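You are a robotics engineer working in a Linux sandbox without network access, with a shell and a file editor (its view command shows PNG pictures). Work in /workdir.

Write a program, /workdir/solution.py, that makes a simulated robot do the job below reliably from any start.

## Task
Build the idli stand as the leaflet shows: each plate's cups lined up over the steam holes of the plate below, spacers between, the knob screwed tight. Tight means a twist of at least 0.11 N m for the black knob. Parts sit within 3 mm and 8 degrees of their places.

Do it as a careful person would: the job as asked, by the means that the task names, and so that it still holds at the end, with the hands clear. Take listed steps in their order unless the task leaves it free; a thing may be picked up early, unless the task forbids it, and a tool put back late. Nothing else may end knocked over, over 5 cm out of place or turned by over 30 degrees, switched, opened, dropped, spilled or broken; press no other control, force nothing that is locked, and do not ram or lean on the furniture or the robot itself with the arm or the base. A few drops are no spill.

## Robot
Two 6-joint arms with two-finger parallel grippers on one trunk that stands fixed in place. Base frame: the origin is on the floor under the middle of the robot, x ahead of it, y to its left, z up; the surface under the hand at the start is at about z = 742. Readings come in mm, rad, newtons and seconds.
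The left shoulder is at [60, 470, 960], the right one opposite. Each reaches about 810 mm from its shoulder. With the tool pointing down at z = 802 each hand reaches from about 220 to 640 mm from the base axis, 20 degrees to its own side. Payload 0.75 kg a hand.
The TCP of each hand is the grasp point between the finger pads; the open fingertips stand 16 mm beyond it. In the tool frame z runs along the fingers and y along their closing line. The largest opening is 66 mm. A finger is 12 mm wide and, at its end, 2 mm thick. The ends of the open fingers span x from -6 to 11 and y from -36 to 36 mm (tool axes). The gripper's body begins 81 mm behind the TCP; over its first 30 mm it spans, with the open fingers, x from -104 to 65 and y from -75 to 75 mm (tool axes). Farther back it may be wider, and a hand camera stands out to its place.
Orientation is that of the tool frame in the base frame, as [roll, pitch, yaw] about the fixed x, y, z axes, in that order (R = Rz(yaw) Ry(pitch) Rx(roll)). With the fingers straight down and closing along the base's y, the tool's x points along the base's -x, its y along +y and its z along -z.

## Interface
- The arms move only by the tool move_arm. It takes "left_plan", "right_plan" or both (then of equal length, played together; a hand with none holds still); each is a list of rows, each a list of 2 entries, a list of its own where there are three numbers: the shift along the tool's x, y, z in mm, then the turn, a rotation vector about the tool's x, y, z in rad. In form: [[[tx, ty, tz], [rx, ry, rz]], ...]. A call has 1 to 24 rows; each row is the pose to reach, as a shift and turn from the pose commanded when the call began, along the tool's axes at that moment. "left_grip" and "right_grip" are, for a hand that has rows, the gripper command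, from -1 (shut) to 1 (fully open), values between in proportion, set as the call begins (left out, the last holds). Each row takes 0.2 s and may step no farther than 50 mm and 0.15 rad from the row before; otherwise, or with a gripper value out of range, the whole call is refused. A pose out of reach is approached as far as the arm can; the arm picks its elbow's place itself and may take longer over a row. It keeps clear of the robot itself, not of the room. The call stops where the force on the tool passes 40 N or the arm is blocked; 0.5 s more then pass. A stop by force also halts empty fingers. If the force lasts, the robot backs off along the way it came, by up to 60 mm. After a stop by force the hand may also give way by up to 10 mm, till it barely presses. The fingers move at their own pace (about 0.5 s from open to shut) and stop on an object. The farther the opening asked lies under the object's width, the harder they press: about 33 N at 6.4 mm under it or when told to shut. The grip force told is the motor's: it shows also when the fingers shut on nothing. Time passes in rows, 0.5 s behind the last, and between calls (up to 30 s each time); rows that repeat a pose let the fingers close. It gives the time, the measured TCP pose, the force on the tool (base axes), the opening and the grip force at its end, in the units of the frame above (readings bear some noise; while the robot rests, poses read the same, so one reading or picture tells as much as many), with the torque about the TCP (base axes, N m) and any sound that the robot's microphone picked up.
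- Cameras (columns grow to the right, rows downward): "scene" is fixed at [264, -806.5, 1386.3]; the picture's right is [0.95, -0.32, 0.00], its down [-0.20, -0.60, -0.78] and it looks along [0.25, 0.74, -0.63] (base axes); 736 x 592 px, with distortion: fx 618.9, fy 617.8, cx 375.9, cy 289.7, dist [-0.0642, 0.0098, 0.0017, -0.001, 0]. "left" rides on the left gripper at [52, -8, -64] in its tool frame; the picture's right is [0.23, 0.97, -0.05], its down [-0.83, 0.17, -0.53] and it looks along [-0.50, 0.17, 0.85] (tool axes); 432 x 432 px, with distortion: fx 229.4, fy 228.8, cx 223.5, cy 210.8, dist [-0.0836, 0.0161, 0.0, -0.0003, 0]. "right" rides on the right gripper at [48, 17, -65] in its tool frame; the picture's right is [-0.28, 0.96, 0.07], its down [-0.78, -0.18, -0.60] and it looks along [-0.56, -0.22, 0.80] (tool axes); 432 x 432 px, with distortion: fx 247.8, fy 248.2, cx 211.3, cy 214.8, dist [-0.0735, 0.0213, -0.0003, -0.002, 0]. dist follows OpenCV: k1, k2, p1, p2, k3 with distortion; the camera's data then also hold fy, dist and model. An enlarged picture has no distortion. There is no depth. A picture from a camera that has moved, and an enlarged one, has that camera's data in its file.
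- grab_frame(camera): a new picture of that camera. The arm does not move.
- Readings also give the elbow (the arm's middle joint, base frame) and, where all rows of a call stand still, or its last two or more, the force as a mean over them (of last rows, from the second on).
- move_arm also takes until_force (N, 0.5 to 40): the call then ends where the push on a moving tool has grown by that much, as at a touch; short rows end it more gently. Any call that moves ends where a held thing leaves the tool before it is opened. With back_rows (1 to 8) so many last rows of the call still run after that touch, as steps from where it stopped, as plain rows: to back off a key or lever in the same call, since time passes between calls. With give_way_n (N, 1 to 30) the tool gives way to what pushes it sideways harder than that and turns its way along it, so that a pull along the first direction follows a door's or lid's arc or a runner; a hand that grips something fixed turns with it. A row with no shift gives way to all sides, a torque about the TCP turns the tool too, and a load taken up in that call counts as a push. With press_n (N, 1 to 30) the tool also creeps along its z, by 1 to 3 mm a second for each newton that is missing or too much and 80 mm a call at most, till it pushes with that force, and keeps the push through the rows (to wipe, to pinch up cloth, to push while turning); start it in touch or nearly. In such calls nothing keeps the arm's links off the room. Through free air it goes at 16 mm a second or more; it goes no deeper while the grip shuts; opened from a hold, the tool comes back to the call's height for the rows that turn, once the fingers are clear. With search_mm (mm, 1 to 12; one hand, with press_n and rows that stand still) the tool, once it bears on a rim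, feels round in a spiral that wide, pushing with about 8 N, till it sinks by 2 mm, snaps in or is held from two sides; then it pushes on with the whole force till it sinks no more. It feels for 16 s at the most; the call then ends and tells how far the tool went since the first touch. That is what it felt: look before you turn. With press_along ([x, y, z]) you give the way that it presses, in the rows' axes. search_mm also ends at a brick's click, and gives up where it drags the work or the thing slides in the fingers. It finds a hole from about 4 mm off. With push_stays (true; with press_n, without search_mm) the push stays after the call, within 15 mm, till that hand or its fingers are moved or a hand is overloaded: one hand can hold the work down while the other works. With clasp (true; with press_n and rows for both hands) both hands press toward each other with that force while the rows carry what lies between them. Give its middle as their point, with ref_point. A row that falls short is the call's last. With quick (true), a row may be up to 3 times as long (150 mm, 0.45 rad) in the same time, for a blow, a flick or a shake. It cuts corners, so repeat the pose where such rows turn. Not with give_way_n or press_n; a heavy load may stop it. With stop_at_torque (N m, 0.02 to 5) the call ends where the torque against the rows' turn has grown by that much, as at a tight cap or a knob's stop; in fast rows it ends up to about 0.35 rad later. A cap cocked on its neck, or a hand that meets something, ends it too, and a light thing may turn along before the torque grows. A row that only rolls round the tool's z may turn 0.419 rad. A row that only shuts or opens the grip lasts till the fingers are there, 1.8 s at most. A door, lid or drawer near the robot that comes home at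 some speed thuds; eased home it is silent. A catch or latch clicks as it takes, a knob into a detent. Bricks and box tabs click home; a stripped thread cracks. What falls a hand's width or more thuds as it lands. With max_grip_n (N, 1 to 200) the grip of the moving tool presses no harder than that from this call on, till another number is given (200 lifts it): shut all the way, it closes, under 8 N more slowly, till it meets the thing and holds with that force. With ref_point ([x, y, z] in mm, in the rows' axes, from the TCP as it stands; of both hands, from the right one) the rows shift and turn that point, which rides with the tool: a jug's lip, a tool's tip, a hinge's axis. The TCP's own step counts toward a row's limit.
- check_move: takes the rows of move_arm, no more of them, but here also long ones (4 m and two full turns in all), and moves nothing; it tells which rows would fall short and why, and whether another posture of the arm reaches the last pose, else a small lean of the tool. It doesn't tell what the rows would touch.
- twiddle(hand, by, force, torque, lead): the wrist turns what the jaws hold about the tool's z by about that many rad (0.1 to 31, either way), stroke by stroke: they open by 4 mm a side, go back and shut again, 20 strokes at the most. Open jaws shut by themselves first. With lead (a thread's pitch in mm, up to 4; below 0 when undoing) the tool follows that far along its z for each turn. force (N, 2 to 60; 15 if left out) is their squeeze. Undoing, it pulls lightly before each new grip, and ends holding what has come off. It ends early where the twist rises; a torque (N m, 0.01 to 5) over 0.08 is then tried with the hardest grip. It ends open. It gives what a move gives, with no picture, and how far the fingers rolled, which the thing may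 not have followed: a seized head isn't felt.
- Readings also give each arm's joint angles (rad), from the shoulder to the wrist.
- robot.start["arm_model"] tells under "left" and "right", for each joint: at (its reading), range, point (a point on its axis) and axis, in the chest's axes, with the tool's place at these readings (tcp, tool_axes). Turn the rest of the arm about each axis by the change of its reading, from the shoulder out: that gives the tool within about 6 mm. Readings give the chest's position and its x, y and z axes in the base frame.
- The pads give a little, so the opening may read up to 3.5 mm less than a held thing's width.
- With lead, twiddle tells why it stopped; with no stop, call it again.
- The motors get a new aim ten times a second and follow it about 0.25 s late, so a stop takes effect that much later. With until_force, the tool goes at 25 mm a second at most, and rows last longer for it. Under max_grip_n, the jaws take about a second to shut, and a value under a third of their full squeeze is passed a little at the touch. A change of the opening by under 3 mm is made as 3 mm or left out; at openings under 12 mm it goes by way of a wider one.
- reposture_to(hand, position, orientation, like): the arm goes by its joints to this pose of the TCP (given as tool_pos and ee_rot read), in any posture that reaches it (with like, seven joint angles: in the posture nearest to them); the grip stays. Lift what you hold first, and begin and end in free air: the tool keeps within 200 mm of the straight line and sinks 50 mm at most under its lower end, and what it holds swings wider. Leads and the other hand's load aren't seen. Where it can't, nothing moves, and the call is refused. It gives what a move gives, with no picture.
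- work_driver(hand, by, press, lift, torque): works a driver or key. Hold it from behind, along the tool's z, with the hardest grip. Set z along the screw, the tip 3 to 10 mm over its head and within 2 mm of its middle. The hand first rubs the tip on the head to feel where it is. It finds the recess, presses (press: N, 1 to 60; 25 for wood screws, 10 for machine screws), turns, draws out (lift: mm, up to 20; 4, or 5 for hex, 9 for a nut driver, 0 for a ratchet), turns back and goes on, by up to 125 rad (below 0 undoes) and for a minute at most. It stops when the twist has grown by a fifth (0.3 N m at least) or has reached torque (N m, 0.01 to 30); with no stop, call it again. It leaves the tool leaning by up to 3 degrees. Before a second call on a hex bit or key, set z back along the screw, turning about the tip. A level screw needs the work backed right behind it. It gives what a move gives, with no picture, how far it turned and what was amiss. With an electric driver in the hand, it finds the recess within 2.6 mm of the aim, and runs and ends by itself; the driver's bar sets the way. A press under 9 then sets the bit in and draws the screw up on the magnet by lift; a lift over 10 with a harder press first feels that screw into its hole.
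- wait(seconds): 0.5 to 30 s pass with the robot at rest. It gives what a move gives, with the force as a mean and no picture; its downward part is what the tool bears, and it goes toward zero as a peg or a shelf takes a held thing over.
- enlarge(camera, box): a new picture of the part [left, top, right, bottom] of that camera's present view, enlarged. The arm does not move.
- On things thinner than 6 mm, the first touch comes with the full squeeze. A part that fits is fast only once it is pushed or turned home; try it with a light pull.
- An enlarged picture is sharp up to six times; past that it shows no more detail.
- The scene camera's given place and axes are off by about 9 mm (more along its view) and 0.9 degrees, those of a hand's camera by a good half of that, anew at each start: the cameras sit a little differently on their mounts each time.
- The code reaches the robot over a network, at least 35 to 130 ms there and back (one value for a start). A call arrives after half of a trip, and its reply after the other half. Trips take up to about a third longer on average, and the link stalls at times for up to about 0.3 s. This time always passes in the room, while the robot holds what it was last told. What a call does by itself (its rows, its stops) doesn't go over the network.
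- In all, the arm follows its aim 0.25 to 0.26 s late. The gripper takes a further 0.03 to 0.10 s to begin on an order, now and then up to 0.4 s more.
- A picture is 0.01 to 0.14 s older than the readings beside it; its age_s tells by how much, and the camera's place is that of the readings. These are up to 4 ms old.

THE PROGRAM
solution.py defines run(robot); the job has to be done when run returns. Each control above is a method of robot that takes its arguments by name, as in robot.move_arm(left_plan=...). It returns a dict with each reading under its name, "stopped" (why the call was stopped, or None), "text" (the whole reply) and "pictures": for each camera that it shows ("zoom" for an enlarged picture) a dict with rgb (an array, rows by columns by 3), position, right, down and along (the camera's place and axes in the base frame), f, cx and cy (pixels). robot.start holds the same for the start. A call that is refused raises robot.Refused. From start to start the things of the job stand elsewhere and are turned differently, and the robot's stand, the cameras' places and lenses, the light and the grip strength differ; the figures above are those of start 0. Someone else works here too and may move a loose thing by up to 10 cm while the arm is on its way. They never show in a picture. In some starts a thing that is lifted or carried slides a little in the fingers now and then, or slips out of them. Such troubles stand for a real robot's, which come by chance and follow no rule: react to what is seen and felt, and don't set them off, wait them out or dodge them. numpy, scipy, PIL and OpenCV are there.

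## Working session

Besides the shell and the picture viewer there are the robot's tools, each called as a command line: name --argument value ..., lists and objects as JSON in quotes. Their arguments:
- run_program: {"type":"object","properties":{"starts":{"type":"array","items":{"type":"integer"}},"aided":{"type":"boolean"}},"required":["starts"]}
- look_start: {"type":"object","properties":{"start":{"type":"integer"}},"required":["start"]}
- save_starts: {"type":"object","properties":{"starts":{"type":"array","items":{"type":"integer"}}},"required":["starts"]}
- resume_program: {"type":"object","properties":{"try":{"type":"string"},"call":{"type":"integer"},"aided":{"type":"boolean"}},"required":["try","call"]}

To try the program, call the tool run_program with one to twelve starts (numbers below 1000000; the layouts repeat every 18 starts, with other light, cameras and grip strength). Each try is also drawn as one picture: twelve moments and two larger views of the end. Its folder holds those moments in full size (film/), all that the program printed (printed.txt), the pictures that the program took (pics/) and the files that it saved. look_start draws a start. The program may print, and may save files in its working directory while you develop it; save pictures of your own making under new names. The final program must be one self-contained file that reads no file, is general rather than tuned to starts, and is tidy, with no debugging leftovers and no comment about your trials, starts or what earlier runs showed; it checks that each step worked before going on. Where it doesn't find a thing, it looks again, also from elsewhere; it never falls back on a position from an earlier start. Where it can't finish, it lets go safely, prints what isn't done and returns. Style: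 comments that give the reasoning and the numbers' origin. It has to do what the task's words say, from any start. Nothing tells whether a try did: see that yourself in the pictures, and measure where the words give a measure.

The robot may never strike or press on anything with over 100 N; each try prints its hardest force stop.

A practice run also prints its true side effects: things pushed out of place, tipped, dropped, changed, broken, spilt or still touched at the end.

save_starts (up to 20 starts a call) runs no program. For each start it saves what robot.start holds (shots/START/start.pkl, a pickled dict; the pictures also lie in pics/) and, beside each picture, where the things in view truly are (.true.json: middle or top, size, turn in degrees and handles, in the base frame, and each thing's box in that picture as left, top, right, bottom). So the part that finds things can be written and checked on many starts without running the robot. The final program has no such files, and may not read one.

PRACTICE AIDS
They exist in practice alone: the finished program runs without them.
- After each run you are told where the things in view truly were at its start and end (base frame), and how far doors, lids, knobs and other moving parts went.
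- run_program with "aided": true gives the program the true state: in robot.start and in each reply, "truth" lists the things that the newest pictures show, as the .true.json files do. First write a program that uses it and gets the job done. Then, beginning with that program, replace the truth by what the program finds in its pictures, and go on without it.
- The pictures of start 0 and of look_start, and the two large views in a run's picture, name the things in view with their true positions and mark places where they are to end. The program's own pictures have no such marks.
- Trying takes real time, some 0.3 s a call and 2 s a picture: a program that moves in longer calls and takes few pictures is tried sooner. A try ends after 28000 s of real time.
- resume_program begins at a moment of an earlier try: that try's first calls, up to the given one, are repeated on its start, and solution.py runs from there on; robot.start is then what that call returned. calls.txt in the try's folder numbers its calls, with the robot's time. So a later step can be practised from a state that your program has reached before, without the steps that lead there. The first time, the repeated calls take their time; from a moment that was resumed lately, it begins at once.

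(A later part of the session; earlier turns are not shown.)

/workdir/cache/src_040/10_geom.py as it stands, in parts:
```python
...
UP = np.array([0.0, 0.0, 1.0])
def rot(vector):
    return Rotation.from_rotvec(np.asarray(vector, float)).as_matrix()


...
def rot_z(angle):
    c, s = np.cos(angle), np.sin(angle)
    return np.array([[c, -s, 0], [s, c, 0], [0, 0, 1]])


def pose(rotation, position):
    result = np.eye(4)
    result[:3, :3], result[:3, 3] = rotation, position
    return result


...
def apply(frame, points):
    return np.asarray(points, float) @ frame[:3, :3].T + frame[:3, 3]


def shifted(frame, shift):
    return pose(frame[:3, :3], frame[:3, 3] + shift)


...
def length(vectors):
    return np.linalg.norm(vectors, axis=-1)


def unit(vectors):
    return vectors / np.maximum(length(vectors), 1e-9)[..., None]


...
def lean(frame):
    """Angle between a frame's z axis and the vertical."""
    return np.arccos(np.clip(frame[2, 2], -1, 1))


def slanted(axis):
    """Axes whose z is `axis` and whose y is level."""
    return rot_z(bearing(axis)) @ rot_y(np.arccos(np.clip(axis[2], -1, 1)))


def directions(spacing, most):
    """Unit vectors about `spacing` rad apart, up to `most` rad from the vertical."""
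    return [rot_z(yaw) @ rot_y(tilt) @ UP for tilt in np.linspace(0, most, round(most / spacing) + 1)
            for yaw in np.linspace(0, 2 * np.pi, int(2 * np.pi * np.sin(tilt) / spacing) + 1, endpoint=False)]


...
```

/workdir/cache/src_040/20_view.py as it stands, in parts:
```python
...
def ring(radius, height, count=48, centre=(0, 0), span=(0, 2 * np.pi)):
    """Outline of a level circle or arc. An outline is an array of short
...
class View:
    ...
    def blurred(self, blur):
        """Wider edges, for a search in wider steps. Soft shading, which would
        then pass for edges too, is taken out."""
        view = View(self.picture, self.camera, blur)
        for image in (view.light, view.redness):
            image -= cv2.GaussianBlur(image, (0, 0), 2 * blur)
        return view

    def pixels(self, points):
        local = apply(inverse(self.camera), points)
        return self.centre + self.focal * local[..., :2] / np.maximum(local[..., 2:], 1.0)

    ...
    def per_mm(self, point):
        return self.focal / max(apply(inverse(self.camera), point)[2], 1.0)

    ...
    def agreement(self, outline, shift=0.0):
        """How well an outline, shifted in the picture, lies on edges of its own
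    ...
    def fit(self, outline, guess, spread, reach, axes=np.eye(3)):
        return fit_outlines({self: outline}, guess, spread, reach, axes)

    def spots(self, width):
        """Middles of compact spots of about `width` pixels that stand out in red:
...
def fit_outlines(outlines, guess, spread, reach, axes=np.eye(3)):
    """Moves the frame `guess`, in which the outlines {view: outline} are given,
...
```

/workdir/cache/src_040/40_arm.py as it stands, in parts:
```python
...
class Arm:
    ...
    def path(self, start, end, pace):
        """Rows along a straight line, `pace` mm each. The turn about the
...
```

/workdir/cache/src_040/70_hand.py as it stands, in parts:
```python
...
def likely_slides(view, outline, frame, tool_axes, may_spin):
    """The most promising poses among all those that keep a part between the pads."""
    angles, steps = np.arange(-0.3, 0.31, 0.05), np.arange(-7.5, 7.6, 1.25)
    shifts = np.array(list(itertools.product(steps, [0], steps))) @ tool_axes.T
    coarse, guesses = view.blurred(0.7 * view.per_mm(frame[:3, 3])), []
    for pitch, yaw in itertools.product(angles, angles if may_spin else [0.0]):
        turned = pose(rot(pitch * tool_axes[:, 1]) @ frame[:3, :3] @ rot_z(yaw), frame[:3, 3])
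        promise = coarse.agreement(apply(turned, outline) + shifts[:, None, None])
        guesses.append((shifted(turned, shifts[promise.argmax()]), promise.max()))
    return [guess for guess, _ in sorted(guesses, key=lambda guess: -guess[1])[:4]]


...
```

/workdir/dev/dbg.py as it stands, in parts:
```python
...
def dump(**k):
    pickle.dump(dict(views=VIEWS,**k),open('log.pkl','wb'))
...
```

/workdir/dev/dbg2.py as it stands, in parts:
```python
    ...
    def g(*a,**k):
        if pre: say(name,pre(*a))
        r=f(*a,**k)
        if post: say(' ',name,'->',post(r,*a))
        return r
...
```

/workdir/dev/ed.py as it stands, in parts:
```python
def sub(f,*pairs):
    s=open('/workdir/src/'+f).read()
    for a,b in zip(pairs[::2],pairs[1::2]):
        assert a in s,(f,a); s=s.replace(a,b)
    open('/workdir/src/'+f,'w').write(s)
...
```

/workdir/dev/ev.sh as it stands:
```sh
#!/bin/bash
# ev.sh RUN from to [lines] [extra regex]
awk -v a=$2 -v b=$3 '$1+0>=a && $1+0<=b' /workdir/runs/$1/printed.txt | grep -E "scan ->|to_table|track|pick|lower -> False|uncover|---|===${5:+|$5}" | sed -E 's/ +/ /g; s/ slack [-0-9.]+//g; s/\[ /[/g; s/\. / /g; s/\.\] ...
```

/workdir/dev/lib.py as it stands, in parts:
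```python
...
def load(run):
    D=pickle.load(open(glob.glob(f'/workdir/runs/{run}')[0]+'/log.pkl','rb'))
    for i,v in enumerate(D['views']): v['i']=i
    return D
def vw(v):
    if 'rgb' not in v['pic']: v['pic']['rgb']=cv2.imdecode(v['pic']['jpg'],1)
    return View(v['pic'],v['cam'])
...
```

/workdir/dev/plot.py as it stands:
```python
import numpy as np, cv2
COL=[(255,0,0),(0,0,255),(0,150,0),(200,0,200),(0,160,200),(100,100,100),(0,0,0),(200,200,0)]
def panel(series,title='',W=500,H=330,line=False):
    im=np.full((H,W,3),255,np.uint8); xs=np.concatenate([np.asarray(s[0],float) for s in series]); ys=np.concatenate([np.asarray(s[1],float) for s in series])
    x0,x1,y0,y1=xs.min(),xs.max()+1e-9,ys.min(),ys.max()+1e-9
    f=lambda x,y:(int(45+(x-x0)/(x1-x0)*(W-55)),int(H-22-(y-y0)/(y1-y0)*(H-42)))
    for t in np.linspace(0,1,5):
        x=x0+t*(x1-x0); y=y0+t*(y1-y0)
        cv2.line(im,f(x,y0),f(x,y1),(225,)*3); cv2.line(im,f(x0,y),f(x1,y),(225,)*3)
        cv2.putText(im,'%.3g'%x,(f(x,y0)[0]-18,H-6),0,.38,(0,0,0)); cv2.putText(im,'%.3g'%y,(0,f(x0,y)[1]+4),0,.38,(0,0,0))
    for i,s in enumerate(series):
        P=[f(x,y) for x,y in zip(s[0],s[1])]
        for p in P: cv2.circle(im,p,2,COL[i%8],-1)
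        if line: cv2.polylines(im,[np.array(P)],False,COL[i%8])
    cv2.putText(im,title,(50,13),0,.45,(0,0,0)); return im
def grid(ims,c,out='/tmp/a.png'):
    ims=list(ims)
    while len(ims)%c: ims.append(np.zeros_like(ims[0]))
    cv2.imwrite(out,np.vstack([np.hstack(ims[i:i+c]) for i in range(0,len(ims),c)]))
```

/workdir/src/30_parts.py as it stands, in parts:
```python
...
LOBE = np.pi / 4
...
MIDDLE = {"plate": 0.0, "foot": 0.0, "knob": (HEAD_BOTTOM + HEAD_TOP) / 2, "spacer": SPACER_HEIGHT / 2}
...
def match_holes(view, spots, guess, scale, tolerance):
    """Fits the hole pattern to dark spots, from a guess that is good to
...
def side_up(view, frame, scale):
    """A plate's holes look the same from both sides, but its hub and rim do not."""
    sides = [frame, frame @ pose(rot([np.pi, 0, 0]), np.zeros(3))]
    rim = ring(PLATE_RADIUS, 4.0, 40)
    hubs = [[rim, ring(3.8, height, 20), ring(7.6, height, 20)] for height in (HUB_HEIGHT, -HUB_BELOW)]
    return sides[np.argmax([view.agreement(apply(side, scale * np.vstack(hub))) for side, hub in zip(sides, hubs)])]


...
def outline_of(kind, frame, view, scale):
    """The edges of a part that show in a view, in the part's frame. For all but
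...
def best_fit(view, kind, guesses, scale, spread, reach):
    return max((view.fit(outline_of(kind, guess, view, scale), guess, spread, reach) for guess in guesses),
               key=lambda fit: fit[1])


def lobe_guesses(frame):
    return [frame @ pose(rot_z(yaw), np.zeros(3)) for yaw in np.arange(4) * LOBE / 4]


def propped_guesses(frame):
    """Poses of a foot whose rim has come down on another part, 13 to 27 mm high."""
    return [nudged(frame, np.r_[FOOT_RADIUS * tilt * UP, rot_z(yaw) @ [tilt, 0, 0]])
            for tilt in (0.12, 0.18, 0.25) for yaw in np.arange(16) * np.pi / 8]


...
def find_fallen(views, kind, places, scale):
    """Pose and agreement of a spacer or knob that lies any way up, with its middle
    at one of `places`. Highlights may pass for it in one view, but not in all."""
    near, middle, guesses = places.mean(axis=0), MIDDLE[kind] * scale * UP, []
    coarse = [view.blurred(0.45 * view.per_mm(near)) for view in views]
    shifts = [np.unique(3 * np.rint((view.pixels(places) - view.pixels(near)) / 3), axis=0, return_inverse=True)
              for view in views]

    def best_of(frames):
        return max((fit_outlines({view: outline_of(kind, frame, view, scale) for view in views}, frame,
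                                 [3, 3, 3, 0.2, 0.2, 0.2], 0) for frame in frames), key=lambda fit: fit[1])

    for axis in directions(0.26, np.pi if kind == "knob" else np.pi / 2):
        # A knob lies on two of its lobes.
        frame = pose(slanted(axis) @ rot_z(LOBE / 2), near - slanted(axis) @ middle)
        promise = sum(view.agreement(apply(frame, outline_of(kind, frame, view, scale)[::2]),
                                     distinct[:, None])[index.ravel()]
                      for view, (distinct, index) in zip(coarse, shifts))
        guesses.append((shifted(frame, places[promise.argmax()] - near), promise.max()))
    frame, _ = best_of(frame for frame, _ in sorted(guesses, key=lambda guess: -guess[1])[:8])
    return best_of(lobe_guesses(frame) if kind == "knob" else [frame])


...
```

```bash
cd /workdir/dev; cat > t9.py <<'E'
from lib import *
from multiprocessing import Pool
import time
def job(a):
    r,ns=a; D=load(r); V=D['views']; s=D['scale']; out=[]
    for n in ns:
        vs=[v for v in V[:n+1] if v['tag']=='search'][-3:]; views=[vw(v) for v in vs]; kind='knob'
        w=np.mgrid[-34:35,-34:35,-10:15:2].reshape(3,-1).T; places=vs[0]['point']+w[length(w[:,:2])<=34]
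        if len(sys.argv)>1:
            t=time.process_time(); f,ag=find_fallen(views,kind,places,s); out.append(f"{r} {n} {ag:.2f} lean {lean(f):.2f} {time.process_time()-t:.0f}s"); continue
        near, middle, guesses = places.mean(axis=0), MIDDLE[kind] * s * UP, []
        coarse = [view.blurred(0.45 * view.per_mm(near)) for view in views]
        shifts = [np.unique(3 * np.rint((view.pixels(places) - view.pixels(near)) / 3), axis=0, return_inverse=True) for view in views]
        for axis in directions(0.26, np.pi):
            frame = pose(slanted(axis) @ rot_z(LOBE / 2), near - slanted(axis) @ middle)
            promise = sum(view.agreement(apply(frame, outline_of(kind, frame, view, s)[::2]), distinct[:, None])[index.ravel()] for view, (distinct, index) in zip(coarse, shifts))
            guesses.append((shifted(frame, places[promise.argmax()] - near), promise.max()))
        txt=f'{r} {n}:'
        for f,p in sorted(guesses,key=lambda g:-g[1])[:24]:
            f2,ag=fit_outlines({v:outline_of(kind,f,v,s) for v in views},f,[3,3,3,.2,.2,.2],0)
            f3,ag3=fit_outlines({v:outline_of(kind,f2,v,s) for v in views},f2,[3,3,3,.2,.2,.2],0)
            txt+=f' {lean(f):.1f}/{ag*100:.0f}/{ag3*100:.0f}'
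        out.append(txt)
    return out
if __name__=='__main__':
    for o in Pool(4).map(job,[('042_start18',[640]),('042_start19',[809,893,1049,1444]),('042_start22',[470,868,1264]),('042_start27',[1229])]): print('\n'.join(o))
E
python t9.py
```

```text
042_start18 640: 0.8/35/38 0.3/38/38 1.0/32/35 2.6/29/30 0.8/33/34 1.3/31/32 0.0/35/36 0.5/33/37 0.3/32/34 0.5/26/29 1.6/47/61 0.5/31/32 1.0/31/33 0.5/36/37 2.9/28/28 0.3/32/32 0.5/30/36 0.3/34/36 2.9/35/36 0.5/30/30 2.9/24/25 0.3/29/28 0.8/29/31 0.8/29/29
042_start19 809: 0.8/42/42 0.3/40/42 0.5/37/38 0.3/38/40 0.3/39/39 0.0/37/36 0.3/39/38 0.8/43/42 2.9/35/33 1.6/54/65 1.3/42/52 0.5/29/30 2.6/37/39 0.3/36/36 0.5/37/39 1.0/37/36 0.3/35/37 0.8/27/31 1.0/39/41 0.3/36/36 2.4/39/38 0.5/32/33 0.5/36/34 0.5/42/45
042_start19 893: 0.3/38/40 0.8/35/38 0.5/27/28 0.3/36/38 2.6/33/33 0.8/42/42 0.5/36/37 0.3/34/34 0.3/39/39 1.3/43/55 0.3/36/35 0.3/39/37 1.6/58/70 0.3/32/32 0.0/40/39 1.0/35/36 1.0/31/31 0.5/33/34 2.4/37/37 0.8/33/34 0.5/32/32 0.5/38/39 2.6/36/36 2.9/33/33
042_start19 1049: 0.3/47/47 0.8/42/43 0.3/42/44 0.5/34/35 0.3/36/36 2.6/34/35 1.3/39/41 2.9/30/32 0.5/38/37 1.6/58/70 0.0/37/40 2.9/34/35 0.3/38/39 1.0/33/34 0.8/36/37 0.8/34/35 0.5/36/37 0.5/30/30 0.5/29/28 0.3/30/31 0.3/38/39 2.9/40/40 0.5/27/28 2.9/32/31
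042_start19 1444: 0.3/44/43 0.8/33/34 0.3/36/36 2.6/36/36 0.8/41/43 0.5/35/38 1.0/40/38 0.0/30/31 1.0/42/43 0.5/34/36 2.9/31/34 2.9/35/35 0.8/39/42 1.6/51/63 1.3/34/36 0.3/40/39 0.3/35/36 0.5/27/29 0.5/37/37 0.3/33/37 0.3/37/38 0.5/40/41 0.8/38/38 0.8/32/32
042_start22 470: 0.3/34/34 0.3/32/36 0.3/29/30 0.3/30/31 0.5/29/33 0.5/30/30 0.0/33/33 0.5/33/34 0.3/32/30 1.0/37/40 2.6/27/28 3.1/30/32 0.8/27/30 0.3/33/33 0.8/35/36 0.3/34/35 0.8/24/25 1.3/35/47 2.6/21/23 1.0/30/33 1.6/46/59 0.8/32/35 2.9/25/24 0.5/27/30
042_start22 868: 0.0/32/31 0.3/39/40 0.3/37/40 2.9/31/32 1.0/31/29 0.8/36/36 1.0/30/31 0.3/33/34 2.9/27/28 2.6/29/29 0.8/27/33 0.5/26/27 0.3/31/32 1.3/34/34 0.5/24/25 1.6/51/72 0.3/31/32 0.8/27/27 0.3/34/33 0.5/32/31 3.1/23/28 0.5/37/38 0.5/27/31 0.8/22/24
042_start22 1264: 0.0/40/40 2.9/34/33 0.3/38/39 2.9/28/31 0.3/38/37 1.0/33/35 2.6/27/28 1.0/36/36 0.3/34/35 0.8/33/31 1.6/48/53 2.9/31/30 1.3/37/38 1.6/39/56 0.8/27/26 0.8/24/26 0.8/23/26 0.5/36/37 0.5/27/31 0.3/34/35 0.3/27/32 2.9/28/30 0.5/31/32 0.5/28/30
042_start27 1229: 0.3/34/34 0.5/28/28 1.6/36/41 0.3/31/33 0.5/24/25 0.8/25/26 2.9/20/20 0.8/22/21 0.3/27/28 0.3/23/23 1.0/22/22 1.8/34/35 2.6/24/25 0.3/24/26 2.4/23/23 0.5/26/26 0.5/22/21 0.5/30/30 0.8/25/24 2.9/24/27 0.0/21/21 0.5/23/25 0.5/25/24 0.5/24/25
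```

```bash
cd /workdir/dev; cat > e_.py <<'E'
from ed import *
sub('30_parts.py','''    def best_of(frames):
        return max((fit_outlines({view: outline_of(kind, frame, view, scale) for view in views}, frame,
                                 [3, 3, 3, 0.2, 0.2, 0.2], 0) for frame in frames), key=lambda fit: fit[1])
''','''    def refined(frame):
        outlines = {view: outline_of(kind, frame, view, scale) for view in views}
        return fit_outlines(outlines, frame, [3, 3, 3, 0.2, 0.2, 0.2], 0)
''','''    frame, _ = best_of(frame for frame, _ in sorted(guesses, key=lambda guess: -guess[1])[:8])
    return best_of(lobe_guesses(frame) if kind == "knob" else [frame])
''','''    # Blurred, a knob looks round from every side, so many of its guesses are kept.
    for count in (40 if kind == "knob" else 8, 4):
        guesses = [refined(frame) for frame in likeliest(guesses, count)]
    if kind == "knob":
        guesses = map(refined, lobe_guesses(*likeliest(guesses, 1)))
    return max(guesses, key=lambda guess: guess[1])
''','''def lobe_guesses(''','''def likeliest(guesses, count):
    """The best frames from pairs of (frame, score)."""
    return [frame for frame, _ in sorted(guesses, key=lambda guess: -guess[1])[:count]]


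def lobe_guesses(''')
sub('70_hand.py','[guess for guess, _ in sorted(guesses, key=lambda guess: -guess[1])[:4]]','likeliest(guesses, 4)')
E
python e_.py; python t9.py x; cat > t10.py <<'E'
from lib import *
from multiprocessing import Pool
import os
def job(r):
    D=load(r); s=D['scale']; out=[]
    for v in D['views'][:330]:
        if v['tag']=='examine' and v['radius']>90 and v['notes'] and v['notes'][0][1]>.25:
            w=vw(v); _,ag,f,_=v['notes'][0]
            if ag>.72: out.append((r,v['i'],unit(w.eye-f[:3,3])[2],ag,0,0)); continue
            p,b=best_fit(w,'foot',propped_guesses(f),s,[9,9,2,.05,.05,0],8)
            out.append((r,v['i'],unit(w.eye-f[:3,3])[2],ag,b,lean(p)))
    return out
if __name__=='__main__':
    R=sum(Pool(4).map(job,[os.path.basename(d) for d in sorted(glob.glob('/workdir/runs/039_*')+glob.glob('/workdir/runs/04[12]_*'))]),[])
    pickle.dump(R,open('/tmp/foot.pkl','wb')); print(len(R))
    for x in R:
        if x[4]>.52 and x[4]>x[3] and x[5]>.04: print(x[0],x[1],'%.2f %.2f %.2f %.2f'%x[2:])
    print(np.percentile([x[2] for x in R if x[3]>.55],[0,25,50,75,90,100]))
E
python t10.py
```

```text
042_start18 640 0.66 lean 1.57 32s
042_start19 809 0.72 lean 1.58 32s
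042_start19 893 0.71 lean 1.58 31s
042_start19 1049 0.71 lean 1.58 31s
042_start19 1444 0.71 lean 1.58 30s
042_start22 470 0.59 lean 1.58 33s
042_start22 868 0.76 lean 1.57 31s
042_start22 1264 0.72 lean 1.58 32s
042_start27 1229 0.43 lean 1.56 33s
263
041_start18 41 0.95 0.71 0.75 0.06
041_start18 72 0.79 0.51 0.55 0.07
041_start18 84 0.94 0.64 0.64 0.08
041_start22 88 0.98 0.56 0.62 0.08
041_start23 76 0.89 0.56 0.56 0.04
041_start25 151 0.92 0.43 0.79 0.16
041_start25 174 0.87 0.42 0.70 0.15
041_start25 177 0.97 0.60 0.73 0.20
042_start20 60 0.99 0.66 0.71 0.13
042_start21 62 0.93 0.70 0.70 0.06
042_start22 84 0.92 0.65 0.66 0.04
042_start26 65 0.90 0.67 0.71 0.04
042_start26 85 0.92 0.71 0.72 0.05
042_start26 110 0.90 0.70 0.70 0.05
042_start29 99 0.99 0.64 0.70 0.06
[0.73 0.9  0.93 0.94 0.95 0.99]
```

```bash
cd /workdir; awk '$1>=540 && $1<=600' runs/042_start21/steps.txt | sed -E 's/ +/ /g; s/ ax.* lead/ lead/' | cut -c1-130 | awk 'NR%4==0 || /grip/' | head -20; grep -E "grip<turn_over" runs/042_start21/steps.txt | awk '{printf "%s ",$NF}'; echo; awk '$1>=150 && $1<=159' runs/042_start22/steps.txt | sed -E 's/ +/ /g; s/ ax.* lead/ lead/' | cut -c1-130; cd dev; cat > t11.py <<'E'
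from lib import *
from multiprocessing import Pool
import os
def job(r):
    D=load(r); s=D['scale']; out=[]
    for v in D['views'][:420]:
        if v['tag']=='note_plate' and v['notes']:
            w=vw(v); _,ag,f,_=v['notes'][-1]
            if ag<.5: continue
            e,c=match_holes(w,w.spots(4.8*w.per_mm(f[:3,3])),f,s,2); f=e if c>=7 else f
            S=[f,f@pose(rot([np.pi,0,0]),np.zeros(3))]
            g=lambda a,b:w.agreement(apply(S[0],s*a))-w.agreement(apply(S[1],s*b))
            out.append((r,v['i'],lean(side_up(w,f,s)),unit(w.eye-f[:3,3])[2],g(ring(74,4,40),ring(74,4,40)),g(ring(3.8,10,20),ring(3.8,-3,20)),g(ring(7.6,10,20),ring(7.6,-3,20)),c))
    return out
if __name__=='__main__':
    R=sum(Pool(4).map(job,[os.path.basename(d) for d in sorted(glob.glob('/workdir/runs/03[89]_*')+glob.glob('/workdir/runs/042_*'))]),[])
    print(len(R))
    for x in R:
        if 2*x[4]+x[5]+x[6]<.5: print(x[0],x[1],'%.1f %.2f rim %.2f bore %.2f hub %.2f %d'%x[2:])
E
python t11.py
```

```text
543.0 l trim<lower 1 tip [389.3 151.7 791.3] lead [-2 -9 -8 -8 -3 6] F [-5.0, 2.0, 3.6] w 65.9 
546.3 l trim<lower 1 tip [389.7 151. 785.1] lead [-3 -6 1 -5 1 1] F [2.0, -0.2, 3.6] w 65.9 
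549.7 l trim<lower 1 tip [387.9 151.3 777.6] lead [ -2 -5 2 -10 -1 4] F [2.0, -0.8, 2.8] w 65.9 
553.0 l trim<lower 1 tip [388.5 150.5 777.2] lead [-3 -4 -7 -9 0 5] F [-4.7, 3.0, 3.7] w 65.9 
556.3 l trim<settle 1 tip [384.7 141.2 775.6] lead [-2 -7 -8 -4 3 -5] F [-0.1, 0.2, 1.5] w 65.9 
560.6 l grip<turn_over 4 tip [381.7 135.6 776.1] lead [ -3 -30 -7 -4 2 1] F [4.6, -0.8, -5.9] w 0.0 
574.8 l trim<lower 1 tip [385.9 133.3 842.2] lead [-1 -8 -5 -6 -2 2] F [-3.4, 1.1, 3.3] w 0.0 
578.3 l trim<lower 1 tip [389.7 131.5 827.4] lead [-2 -4 -5 -5 2 1] F [0.1, 1.1, 3.3] w 0.0 
581.6 l trim<lower 1 tip [386.6 131.3 811.7] lead [ 2 -4 -3 -9 1 3] F [-1.4, 1.0, 3.0] w 0.0 
585.0 l trim<lower 1 tip [388.2 131.6 796.1] lead [ 4 -3 -3 -9 0 7] F [-1.3, 0.5, 3.3] w 0.0 
589.7 l grip<turn_over 4 tip [387.8 132.4 783.9] lead [ 3 -3 -3 -12 1 13] F [0.4, -0.9, -0.3] w 65.9 
4.2 65.9 0.0 65.9 8.2 65.9 4.6 65.9 7.8 65.9 4.6 65.9 
150.7 r trim<lower 1 tip [ 379.9 -194.6 783.4] lead [ 1 0 -13 -2 -4 17] F [-3.9, -7.5, 8.9] w 66.0 
151.7 r trim<lower 1 tip [ 380.9 -194.6 783.3] lead [ 2 4 -14 2 -4 18] F [-3.1, -8.2, 12.5] w 66.0 
152.4 r trim<lower 1 tip [ 380.9 -195. 783. ] lead [ 4 8 -12 -1 -5 28] F [-3.0, -7.4, 14.9] w 66.0 
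153.2 r trim<lower 1 tip [ 381. -195.1 782.9] lead [ 6 11 -11 0 -8 34] F [-2.4, -7.2, 16.8] w 66.0 
153.9 r trim<lower 1 tip [ 381.3 -194.8 782.9] lead [ 8 15 -10 2 -10 44] F [-3.7, -9.8, 20.6] w 66.0 
154.9 r lower<g 2 tip [ 381.3 -194.9 783. ] lead [ 0 -15 5 2 5 -10] F [3.3, 6.4, 2.7] w 66.0 
155.8 r trim<settle 1 tip [ 383.6 -195.7 782.5] lead [ 8 10 -12 4 -3 23] F [-2.1, -9.9, 16.1] w 66.0 
156.6 r trim<settle 1 tip [ 389. -201.6 779.4] lead [ 33 19 -8 6 -11 46] F [-0.7, -11.0, 21.8] w 66.0 
157.3 r trim<settle 1 tip [ 389.2 -199.8 779.2] lead [ 49 32 -10 14 -14 76] F [1.8, -13.1, 30.5] w 66.0 
158.3 r trim<settle 1 tip [ 389.1 -200.1 780.1] lead [0 0 0 0 0 0] F [-0.9, -0.9, 4.6] w 66.0 stopped in row 1 (right hand): the f
353
038_start7 12 3.1 0.92 rim -0.09 bore -0.83 hub -0.11 9
039_start18 170 3.1 0.96 rim -0.00 bore 0.03 hub -0.18 6
039_start19 76 0.0 0.98 rim 0.01 bore 0.30 hub 0.13 8
039_start22 199 0.0 0.86 rim 0.10 bore 0.15 hub -0.07 6
039_start26 170 0.1 1.00 rim 0.06 bore 0.26 hub 0.01 6
039_start26 204 0.1 1.00 rim 0.15 bore 0.10 hub -0.00 6
039_start27 68 0.0 0.99 rim 0.03 bore 0.16 hub 0.17 7
039_start29 72 0.0 0.98 rim 0.06 bore 0.23 hub -0.03 10
042_start19 18 0.0 0.98 rim -0.00 bore 0.36 hub 0.05 8
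042_start19 162 0.0 0.98 rim -0.02 bore 0.26 hub 0.11 8
042_start19 312 0.0 0.98 rim -0.01 bore 0.32 hub -0.04 8
042_start21 109 3.1 1.00 rim -0.04 bore 0.03 hub -0.04 7
042_start21 141 0.0 1.00 rim -0.02 bore 0.01 hub 0.03 9
042_start21 178 3.1 1.00 rim -0.01 bore -0.05 hub 0.04 8
042_start21 213 3.1 1.00 rim -0.06 bore 0.01 hub 0.01 7
042_start21 247 3.1 1.00 rim 0.02 bore 0.00 hub -0.15 7
042_start21 279 3.1 1.00 rim -0.02 bore 0.01 hub 0.00 7
042_start21 315 3.1 1.00 rim 0.00 bore 0.01 hub -0.12 7
042_start21 349 0.1 1.00 rim 0.06 bore -0.01 hub -0.03 7
042_start21 386 0.1 1.00 rim 0.08 bore -0.01 hub 0.00 7
042_start22 31 0.0 0.99 rim 0.02 bore 0.06 hub -0.03 10
042_start22 83 3.1 1.00 rim 0.03 bore 0.01 hub -0.11 9
042_start22 119 0.0 1.00 rim 0.05 bore -0.00 hub 0.06 9
042_start22 260 0.0 0.88 rim 0.20 bore 0.08 hub -0.12 6
042_start22 304 3.1 0.88 rim 0.11 bore -0.17 hub -0.35 6
042_start24 86 0.1 0.92 rim 0.26 bore 0.12 hub -0.35 8
042_start24 254 0.1 0.92 rim 0.23 bore 0.18 hub -0.50 8
042_start25 108 0.0 0.99 rim 0.03 bore -0.02 hub 0.06 8
042_start26 163 0.1 1.00 rim 0.05 bore -0.09 hub 0.04 7
042_start26 220 0.0 1.00 rim 0.16 bore 0.02 hub 0.15 6
042_start27 6 0.0 0.99 rim 0.02 bore 0.16 hub 0.03 7
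042_start27 64 0.0 0.99 rim 0.07 bore 0.21 hub 0.02 7
042_start27 136 0.0 0.99 rim 0.02 bore 0.18 hub 0.12 7
042_start27 191 0.0 0.99 rim 0.05 bore 0.14 hub -0.06 7
042_start27 323 0.0 0.97 rim 0.01 bore 0.06 hub 0.15 0
042_start28 211 0.0 1.00 rim 0.01 bore 0.03 hub 0.05 8
042_start28 298 0.0 1.00 rim 0.09 bore -0.03 hub -0.12 7
042_start28 370 0.0 1.00 rim 0.11 bore 0.02 hub 0.22 7
042_start29 16 0.0 0.98 rim 0.03 bore 0.20 hub -0.13 10
042_start29 90 0.0 0.98 rim 0.02 bore 0.28 hub -0.03 10
042_start29 122 0.0 0.98 rim 0.05 bore 0.20 hub 0.07 10
042_start29 168 0.0 0.98 rim 0.04 bore 0.29 hub -0.10 10
042_start29 207 0.0 0.98 rim 0.05 bore 0.22 hub 0.09 10
042_start29 259 0.0 0.98 rim 0.02 bore 0.25 hub 0.05 10
042_start29 299 0.0 0.98 rim 0.04 bore 0.25 hub -0.08 10
042_start29 402 0.0 0.98 rim 0.03 bore 0.28 hub -0.07 10
```

```bash
cd /workdir; for r in 042_start22 042_start23 042_start26 042_start24; do echo "== $r"; grep -E "out of reach|blocked|limit" -B8 runs/$r/printed.txt | grep -E "unexplained|-----" | awk '{printf "%s ",($3=="-----")?"<-"$1" |":$5 $6 $7}'; echo; done; grep -E "blocked|limit" runs/042_start24/steps.txt | sed -E 's/ +/ /g; s/lead.*stopped//' | cut -c1-190 | head -5; dev/ev.sh 042_start24 745 1110 8 "note plate .[345].... +-[0-2]"; dev/ev.sh 042_start27 2387 3410 30 "find_fallen -> spacer 0.[5-9]" | tail -9;  awk '$1>=3396 && $1<=3403' runs/042_start27/steps.txt | sed -E 's/ +/ /g; s/ ax.* lead/ lead/' | cut -c1-130; dev/ev.sh 042_start29 638 1000 12
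```

```text
== 042_start22
None [678.-100.] <-158s | [676.-86.] [654.54.] [208.284.] [208.456.] <-1575s | 
== 042_start23
[206.-234.] [206.62.] [206.-300.] [206.-374.] <-527s | [206.-258.] [206.70.] [206.-326.] [206.-392.] <-872s | 
== 042_start26
[214.-398.] [678.-198.] [670.-262.] [206.454.] <-2908s | 
== 042_start24
[218.-96.] [206.108.] [214.160.] [216.326.] <-1099s | [218.-94.] [218.418.] <-1179s | [676.-160.] [208.-304.] [208.-370.] [682.128.] <-1647s | [222.248.] [218.186.] [210.124.] [208.364.] <-1778s | [206.-188.] [206.112.] [212.286.] [218.362.] <-1909s | [220.-98.] [218.428.] <-1993s | [222.246.] [210.30.] [212.198.] [214.364.] <-2129s | [212.204.] [206.114.] [206.278.] [214.352.] <-2280s | [206.-34.] [212.200.] [216.284.] [218.354.] <-2457s | 
1098.6 l go<travel 14 tip [148.7 377.9 923.5] ax [-3.4 3.2] yaw 39.7  in row 14 (left hand): the arm was blocked (upper arm on something outside); the commanded pose is now the measured one 
1179.2 l go<travel 11 tip [139.2 421.4 933.7] ax [-1.2 0.5] yaw 94.3  in row 3 (left hand): the arm was blocked (upper arm on something outside); the commanded pose is now the measured one 
1646.9 l go<travel 23 tip [612.9 476.6 920.4] ax [ 5.9 -34.8] yaw 11.0  in row 21 (left hand): the arm was blocked; the commanded pose is now the measured one 
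1778.1 l go<travel 14 tip [150. 373. 926.3] ax [-3. 2.9] yaw 33.7  in row 12 (left hand): the arm was blocked (upper arm on something outside); the commanded pose is now the measured one 
1909.4 l go<travel 17 tip [147.3 403.5 928.8] ax [-3.3 2.6] yaw 58.5  in row 16 (left hand): the force on the tool passed its limit at 40 N (the readings are from after the stop); the comman
942s v552 scan -> foot[389 -73 737] plate[392 -101 807]! kppss
942s v552 move = plate[392 -101 807]!
942s v552 to_table -> holds 209 best 0.19 spots 5 right tilt 0.56 turn 1.09 -> [400 -250 748] lean 0.00 tilt 0.50 turn -0.05
942s v552 pick right plate[392 -101 807]! tilt 0.56 turn 1.09
946s v553 track -> plate w 33.9 [0.77]
956s v554 track -> plate w 13.3 [0.37 0.74 0.73 0.71 0.67]
965s v555 track -> plate w 13.2 [0.76]
1099s v608 -----

3142s v1609 take_off = 
3142s v1609 to_table -> holds 479 best 0.04 spots 5 left tilt 0.00 turn 0.00 -> [320 220 746] lean 0.00 tilt 0.00 turn -0.02
3174s v1610 track -> plate w 14.8 [0.81]
3181s v1611 track -> plate w 14.6 [0.29 0.83 0.83 0.83 0.83]
3194s v1613 add = plate
3210s v1619 pick right plate[461 -108 746] tilt 0.10 turn -0.35
3213s v1620 track -> plate w 33.9 [0.80]
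3222s v1621 track -> plate w 15.1 [0.83]

3396.2 r rise<pick 5 tip [314.2 17.2 851.2] lead [ 0 -56 -25 -3 3 -1] F [2.1, 2.6, -13.2] w 5.6 
3400.6 r go<carry 19 tip [ 451.2 -127.1 846.2] lead [ -1 -73 -12 -2 -1 3] F [19.7, 18.6, -13.1] w 5.6 
3401.4 r trim<settle 1 tip [ 453.8 -124.5 846. ] lead [ -2 -91 -3 -1 -9 -2] F [25.5, 23.8, -11.5] w 5.6 
3402.4 r trim<settle 1 tip [ 455.2 -123.4 846. ] lead [0 0 0 0 0 0] F [3.1, 3.4, -1.3] w 5.6 stopped in row 1 (right hand): the fo
638s v244 = DROP spacer 1 at [262 -51 838] from rod 80
641s v245 -----
709s v282 scan -> foot[330 -10 730] spacer[229 -24 738]! kpppss
709s v282 move = spacer[229 -24 738]!
722s v282 to_table -> holds 20 best 1.97 spots 5 None
722s v282 uncover [233.52 -17.82 737.86]
722s v282 move = foot[330 -10 730]
722s v282 to_table -> holds 466 best 0.00 spots 1 right tilt 0.00 turn -0.00 -> [380 -50 730] lean 0.00 tilt 0.00 turn 0.13
722s v282 pick right foot[330 -10 730] tilt 0.00 turn -0.00
761s v284 -----
825s v321 scan -> foot[378 -49 730] spacer[229 -24 738]! kpppss
825s v321 move = spacer[229 -24 738]!
```

```bash
cd /workdir && ls && cat mk.sh && wc -l src/* && cat src/50_table.py
```

```text
__pycache__
cache
dev
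mk.sh
pics
runs
shots
solution.py
src
start0
#!/bin/bash
# mk.sh [dev files...]: builds solution.py
cd /workdir; cat src/[1-9]*.py "$@" > solution.py; python -m py_compile solution.py && wc -l solution.py
   152 src/10_geom.py
   186 src/20_view.py
   260 src/30_parts.py
   334 src/40_arm.py
   336 src/50_table.py
   220 src/60_plan.py
    95 src/70_hand.py
   462 src/80_job.py
  2045 total


# ------------------------------------------------------------------- table

# The map of the table: cells of 2 mm over all that the arms can reach.
CELL, CORNER = 2.0, np.array([150.0, -700.0])
CELLS = CORNER + CELL * np.stack(np.mgrid[:300, :700], axis=-1)

# Clear of the robot's platform in front and of the leaflet behind.
WORKSPACE = (CELLS[..., 0] > 200) & (CELLS[..., 0] < 690) & (np.abs(CELLS[..., 1]) < 620)

# Where a hand looks the table over, as (x, y, yaw) for the left one. The views
# overlap, since the fingers hide half of each picture.
SCAN_POSES = ((270, 430, 0.0), (450, 430, 0.0), (470, 230, -0.3), (430, 50, -0.4),
              (270, 60, -0.1), (260, 250, 0.0))
SCAN_HEIGHT = 280.0
# Clears the rod by 35 mm even when the arm sags by 25.
TRAVEL_HEIGHT = 215.0


class Part:
    """A part counts as `fallen` unless it stands upright on the bare table."""

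    def __init__(self, kind, frame, fallen=False):
        self.kind, self.frame, self.fallen = kind, frame, fallen

    @property
    def place(self):
        return self.frame[:3, 3]

    @property
    def middle(self):
        return apply(self.frame, MIDDLE[self.kind] * UP)

    @property
    def propped(self):
        return self.kind == "foot" and lean(self.frame) > LEVEL


class Table:
    """What lies where, and which of the table top is known to be there."""

    def __init__(self, arms):
        self.arms, self.chance = arms, np.random.default_rng(0)
        self.survey, self.calibrated = Survey(arms), False
        self.parts, self.stand, self.top_plate, self.room = [], None, None, None
        # How far the stand may have been moved unseen, and where a search begins.
        self.stand_doubt, self.lost_at = 0.0, CELLS[WORKSPACE].mean(axis=0)
        # Cells seen green ever, seen green in this scan, and seen covered in this scan.
        self.top, self.bare, self.covered = np.zeros((3,) + WORKSPACE.shape, bool)

    @property
    def height(self):
        return self.survey.table

    @property
    def scale(self):
        return self.survey.scale

    def resting(self, kind, spot):
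        """The origin of an upright part that stands at `spot`."""
        return np.r_[spot[:2], self.height + (kind == "plate") * CUP_DEPTH * self.scale]

    def travel(self, arm, goal, opening=None):
        """Takes an empty hand up, across and down."""
        start = arm.tool
        above = [shifted(tool, max(self.height + TRAVEL_HEIGHT - tool[2, 3], 0) * UP)
                 for tool in (start, goal)]
        arm.go(*above[int(above[0][2, 3] < start[2, 3] + 30):], goal, pace=35, opening=opening)

    def park(self, arm):
        """Out of the other arm's way, with the table's middle in view."""
        goal = pose(pointing_down(-1.4 * arm.side, 0.55), [340, 400 * arm.side, self.height + SCAN_HEIGHT])
        if length(arm.tool[:3, 3] - goal[:3, 3]) > 40:
            self.travel(arm, goal, FULL_OPENING)

    def other(self, arm):
        return self.arms[arm is self.arms[0]]

    def nearest_arm(self, spot):
        return self.arms[int(spot[1] < 0)]

    def hover(self, arm, target, turn=0.0, height=TRAVEL_HEIGHT):
        """Brings `target` into view, from `turn` rad off the arm's direction."""
        self.park(self.other(arm))
        self.travel(arm, arm.viewpoint(target, self.height + height, arm.outward(target) + turn), FULL_OPENING)

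    def tour(self):
        """Takes each arm in turn through the scan poses."""
        for arm in self.arms:
            self.park(self.other(arm))
            for x, y, yaw in SCAN_POSES:
                self.travel(arm, pose(pointing_down(yaw * arm.side),
                                      [x, y * arm.side, self.height + SCAN_HEIGHT]), FULL_OPENING)
                yield arm
        self.park(self.arms[-1])

    def blobs(self, arm):
        """(middle, radius, seen whole) of round things in view. Steel and black
        plastic are at least 0.2 redder (in log red / green) than the green table."""
        view = arm.look()
        points = np.dstack([CELLS, np.full(CELLS.shape[:2], self.height + 10)])
        pixels = view.pixels(points)
        steep = unit(view.eye - points)[..., 2] > 0.5
        valid = view.shows(pixels) & steep & ~arm.hides(view, pixels)
        if not valid.any():
            return []
        red = view.sample(view.redness, pixels)
        red -= np.percentile(red[valid], 25)
        self.bare |= valid & (red < 0.06)
        self.covered |= valid & (red > 0.1)
        self.top |= self.bare
        # What is cut off by the picture's border or a finger has no true middle.
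        depth = CELL * ndimage.distance_transform_edt(ndimage.binary_fill_holes(valid & (red > 0.1)))
        whole = CELL * ndimage.distance_transform_edt(np.pad(valid, 1))[1:-1, 1:-1]
        found = []
        while depth.max() > 4:
            index = np.unravel_index(depth.argmax(), depth.shape)
            radius = depth[index]
            if WORKSPACE[index]:
                found.append((CELLS[index], radius, whole[index] > radius + (4 if radius < 40 else -1)))
            depth[length(CELLS - CELLS[index]) < 1.15 * radius + 6] = 0
        return found

    def sight_plate(self, arm, spot):
        near = self.resting("plate", spot)
        view = arm.look(near, PLATE_RADIUS + 12)
        plate = find_plate(view, near, self.scale, 40)
        if plate is not None:
            # Plates cannot overlap, so one within a radius is the same one.
            gaps = [length(known[:2] - plate[:2, 3]) for known in self.survey.plates]
            self.survey.add_plate(arm, view, plate, int(np.argmin(gaps + [PLATE_RADIUS])))

    def varied_viewpoint(self, arm, spot):
        """A free pose of random yaw, tilt and distance that shows `spot`."""
        for _ in range(2000):
            height, turn, tilt = self.chance.uniform([200, -1.5, -0.5], [300, 1.5, 0.55])
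            tool = arm.viewpoint(self.resting("plate", spot), self.height + height,
                                 arm.outward(spot) + turn, [tilt])
            if 270 < tool[0, 3] < 540 and -130 < tool[1, 3] * arm.side < 420 and arm.slack(tool) > 0.15:
                return tool
        return None

    def calibrate(self):
        for arm in self.arms:
            arm.reposture(pose(pointing_down(0), [340, 440 * arm.side, self.height + SCAN_HEIGHT]))
        for arm in self.tour():
            if sum(tip[0] is arm for tip in self.survey.tips) < 4:
                self.survey.add_fingertips(arm)
            for spot, radius, whole in self.blobs(arm):
                if whole and 56 < radius < 90:
                    self.sight_plate(arm, spot)
        self.survey.solve()
        for arm in self.arms:
            # The third and fourth plates are the other arm's: they tie the two together.
            order = np.argsort([length(plate[:2] - arm.chain.shoulder[:2]) for plate in self.survey.plates])
            for number, count in zip(order, (4, 4, 3, 2)):
                for _ in range(count):
                    spot = self.survey.plates[number][:2]
                    tool = self.varied_viewpoint(arm, spot)
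                    if tool is not None:
                        arm.go(tool, pace=35)
                        self.sight_plate(arm, spot)
            self.park(arm)
        self.survey.solve()
        self.calibrated = self.survey.sound()
        if not self.calibrated:
            raise Trouble("too few plates were seen to calibrate the arms")

    def examine(self, arm, kind, spot, within):
        near = self.resting(kind, spot)
        middle, radius = (near + 60 * UP, 85) if kind == "foot" else (near + 8 * UP, RADIUS[kind] + 8)
        return find_standing(arm.look(middle, radius + within), kind, near, self.scale, within)

    def note(self, kind, frame):
        """Adds a part that has been seen. A small part's height and lean are
        measured to 3 mm and 0.2 rad at the worst."""
        if all(length(frame[:3, 3] - known.place) > 8 for known in self.parts):
            rest = pose(rot_z(bearing(frame[:, 0])), self.resting(kind, frame[:3, 3]))
            fallen = frame[2, 3] > rest[2, 3] + 3.5 or lean(frame) > (0.25 if kind in SMALL else LEVEL) \
                or any(length(known.place - rest[:3, 3]) < 0.85 * RADIUS[known.kind] for known in self.parts)
            self.parts.append(Part(kind, frame if fallen else rest, fallen))

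    def note_plate(self, arm, spot, within):
        # A plate may lie on the table or 110 mm up the rod: search from half way.
        behind = self.resting("plate", spot)
        sight = behind - arm.camera[:3, 3]
        near = behind + 45 * sight / sight[2]
        view = arm.look(near, PLATE_RADIUS + within - 10)
        frame = find_plate(view, near, self.scale, within, 1.2,
                           [part.frame for part in self.parts if part.kind == "plate"])
        if frame is not None:
            self.note("plate", frame if self.on_rod(frame) else side_up(view, frame, self.scale))

    def note_parts(self, arm):
        """Tells the things in view apart by their size, and looks closer at each new one."""
        eye = arm.camera[:3, 3]
        for spot, radius, whole in self.blobs(arm):
            sight = unit(self.resting("plate", spot) - eye)
            if any(length(np.cross(sight, part.middle - eye)) < RADIUS[part.kind] + 4 for part in self.parts):
                continue
            for kind in ("foot", "knob", "spacer"):
                if whole and 0.6 < radius / RADIUS[kind] < (1.1 if kind == "foot" else 1.4):
                    frame = self.examine(arm, kind, spot, 8 + RADIUS[kind] / 4)
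                    if frame is not None:
                        self.note(kind, frame)
                        break
            else:
                if radius > 40:
                    self.note_plate(arm, spot, 45)

    def tier(self, plate):
        """Which plate on the rod one at this height is, counted from 1."""
        return ((plate[2, 3] - self.height) / self.scale - COLLAR_TOP - HUB_BELOW) / TIER + 1

    def on_rod(self, plate):
        """A plate on the rod is level, but tips by 0.15 rad when another leans on it."""
        unmoved = self.stand is not None and length(plate[:2, 3] - self.stand.place[:2]) < 10
        tier = self.tier(plate)
        return tier > 0.8 and abs(wrap(tier, 1)) < 0.15 and lean(plate) < (0.2 if unmoved else 0.08)

    def stand_seen(self):
        """What shows of the stand, its highest plate or its foot, and how many plates it holds."""
        shown = [(part, 0) for part in self.parts if part.kind == "foot"] \
            + [(part, round(self.tier(part.frame))) for part in self.parts
               if part.kind == "plate" and self.on_rod(part.frame)]
        return max(shown, key=lambda each: each[1], default=(None, 0))

    def loose_parts(self):
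        stand, _ = self.stand_seen()
        return [part for part in self.parts if stand is None or length((part.place - stand.place)[:2]) > 8]

    def missing(self, count):
        """The kinds still to be looked for. A fallen part may hide others, so
        with one in sight it is dealt with first."""
        (stand, plates), loose = self.stand_seen(), self.loose_parts()
        if any(part.fallen for part in loose) or stand is not None and stand.propped:
            return set()
        wanted = Counter(ORDER[max(count, 2 * plates - 1):]) - Counter(part.kind for part in loose)
        return set(wanted) | ({"plate"} if stand is None else set())

    def unexplained(self, visited, covered):
        """The middle of a patch that never showed bare table and holds no known
        part; with `covered`, of one that is seen not to be bare, amid table."""
        reach = np.min([length(CELLS - arm.chain.shoulder[:2]) for arm in self.arms], axis=0)
        patches = WORKSPACE & (reach < 740) & ~self.bare
        for spot, radius in visited + [(part.place[:2], RADIUS[part.kind] + 4) for part in self.parts]:
            patches &= length(CELLS - spot) > radius
        if covered:
            patches &= self.covered & (self.top | ndimage.binary_fill_holes(self.bare | ~self.covered))
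        depth = CELL * ndimage.distance_transform_edt(patches)
        promise = np.where(depth > 4, depth - length(CELLS - self.lost_at) / 5, -np.inf)
        return CELLS[np.unravel_index(promise.argmax(), depth.shape)] if depth.max() > 4 else None

    def hiding_places(self, count):
        """Groups of places where a missing thing may be, the likeliest first."""
        visited = []
        for covered in (True, False):
            for _ in range(8):
                spot = self.unexplained(visited, covered)
                if spot is None:
                    break
                visited.append((spot, 30 if covered else 60))
                yield [self.resting("plate", spot)]
            if covered and self.missing(count) & set(SMALL):
                # On steel a small part makes no patch. Six windows cover a plate.
                for part in sorted(self.parts, key=lambda part: length(part.place[:2] - self.lost_at)):
                    if part.kind not in SMALL:
                        height = 15 if part.kind == "foot" else 7
                        yield apply(part.frame, ring(0.6 * RADIUS[part.kind], height, 6)[:, 0])

    def search(self, places, count):
        """Looks at a group of places from three sides, other ones each time."""
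        middle, known, views = np.mean(places, axis=0), len(self.parts), []
        arm, kinds = self.nearest_arm(middle), self.missing(count)
        for turn in np.array([0.0, 0.8, -0.8]) + self.chance.uniform(-0.25, 0.25):
            self.hover(arm, middle, turn)
            self.note_parts(arm)
            if "plate" in kinds:
                self.note_plate(arm, middle, 75)
            if len(self.parts) > known:
                return
            views.append([arm.look(place, 50) for place in places])
        window, finds = np.mgrid[-34:35, -34:35, -10:15:2].reshape(3, -1).T, []
        for (place, sides), kind in itertools.product(zip(places, zip(*views)), kinds & set(SMALL)):
            candidates = place + window[length(window[:, :2]) <= 34]
            # A plate's hub looks much like a spacer.
            for part in self.parts:
                candidates = candidates[length((candidates - part.place)[:, :2]) > 14]
            frame, agreement = find_fallen(sides, kind, candidates, self.scale)
            # Highlights in a cup agree with a spacer's outline by up to 0.5, with the knob's by 0.3.
            if agreement > (0.56 if kind == "spacer" else 0.37):
                finds.append((agreement, kind, frame))
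        if finds:
            self.note(*max(finds, key=lambda find: find[0])[1:])

    def scan(self, count):
        """Finds the stand and the loose parts, `count` parts being on the rod."""
        self.parts = []
        self.bare[:] = self.covered[:] = False
        for arm in self.tour():
            self.note_parts(arm)
        for places in self.hiding_places(count):
            if not self.missing(count):
                break
            self.search(places, count)
        (stand, plates), self.parts = self.stand_seen(), self.loose_parts()
        if stand is not None:
            self.stand = stand if stand.propped else Part("foot", pose(np.eye(3), self.resting("foot", stand.place)))
            self.top_plate = stand.frame if plates else None
        elif self.stand is None or not any(part.fallen and length(part.place - self.stand.place) < 180
                                           for part in self.parts):
            # Only a part that has fallen on the stand accounts for its not showing.
            raise Trouble("the stand is not to be seen")
        self.stand_doubt = 0.0
        self.room = CELL * ndimage.distance_transform_edt(
            np.pad(ndimage.binary_fill_holes(self.top), 1))[1:-1, 1:-1]

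    def room_at(self, spots):
        """How far from `spots` the table top goes on in every direction."""
        index = np.rint((np.asarray(spots)[..., :2] - CORNER) / CELL).astype(int)
        return self.room[tuple(np.moveaxis(np.clip(index, 0, np.array(self.room.shape) - 1), -1, 0))]

    def obstacles(self, but=()):
        """Upright cylinders round all that stands here: rows of x, y, radius, top."""
        rows = []
        for part in self.parts:
            if part not in but:
                hull = apply(part.frame, HULL[part.kind])
                rows.append([*part.middle[:2], length((hull - part.middle)[:, :2]).max(), hull[:, 2].max()])
        if self.stand not in but:
            sizes = [(FOOT_RADIUS, self.height + 12), (10, self.height + ROD_TOP * self.scale)]
            if self.top_plate is not None:
                sizes.append((PLATE_RADIUS, self.top_plate[2, 3] + 5))
            rows += [[*self.stand.place[:2], radius + self.stand_doubt, top] for radius, top in sizes]
        return np.reshape(rows, (-1, 4))
```

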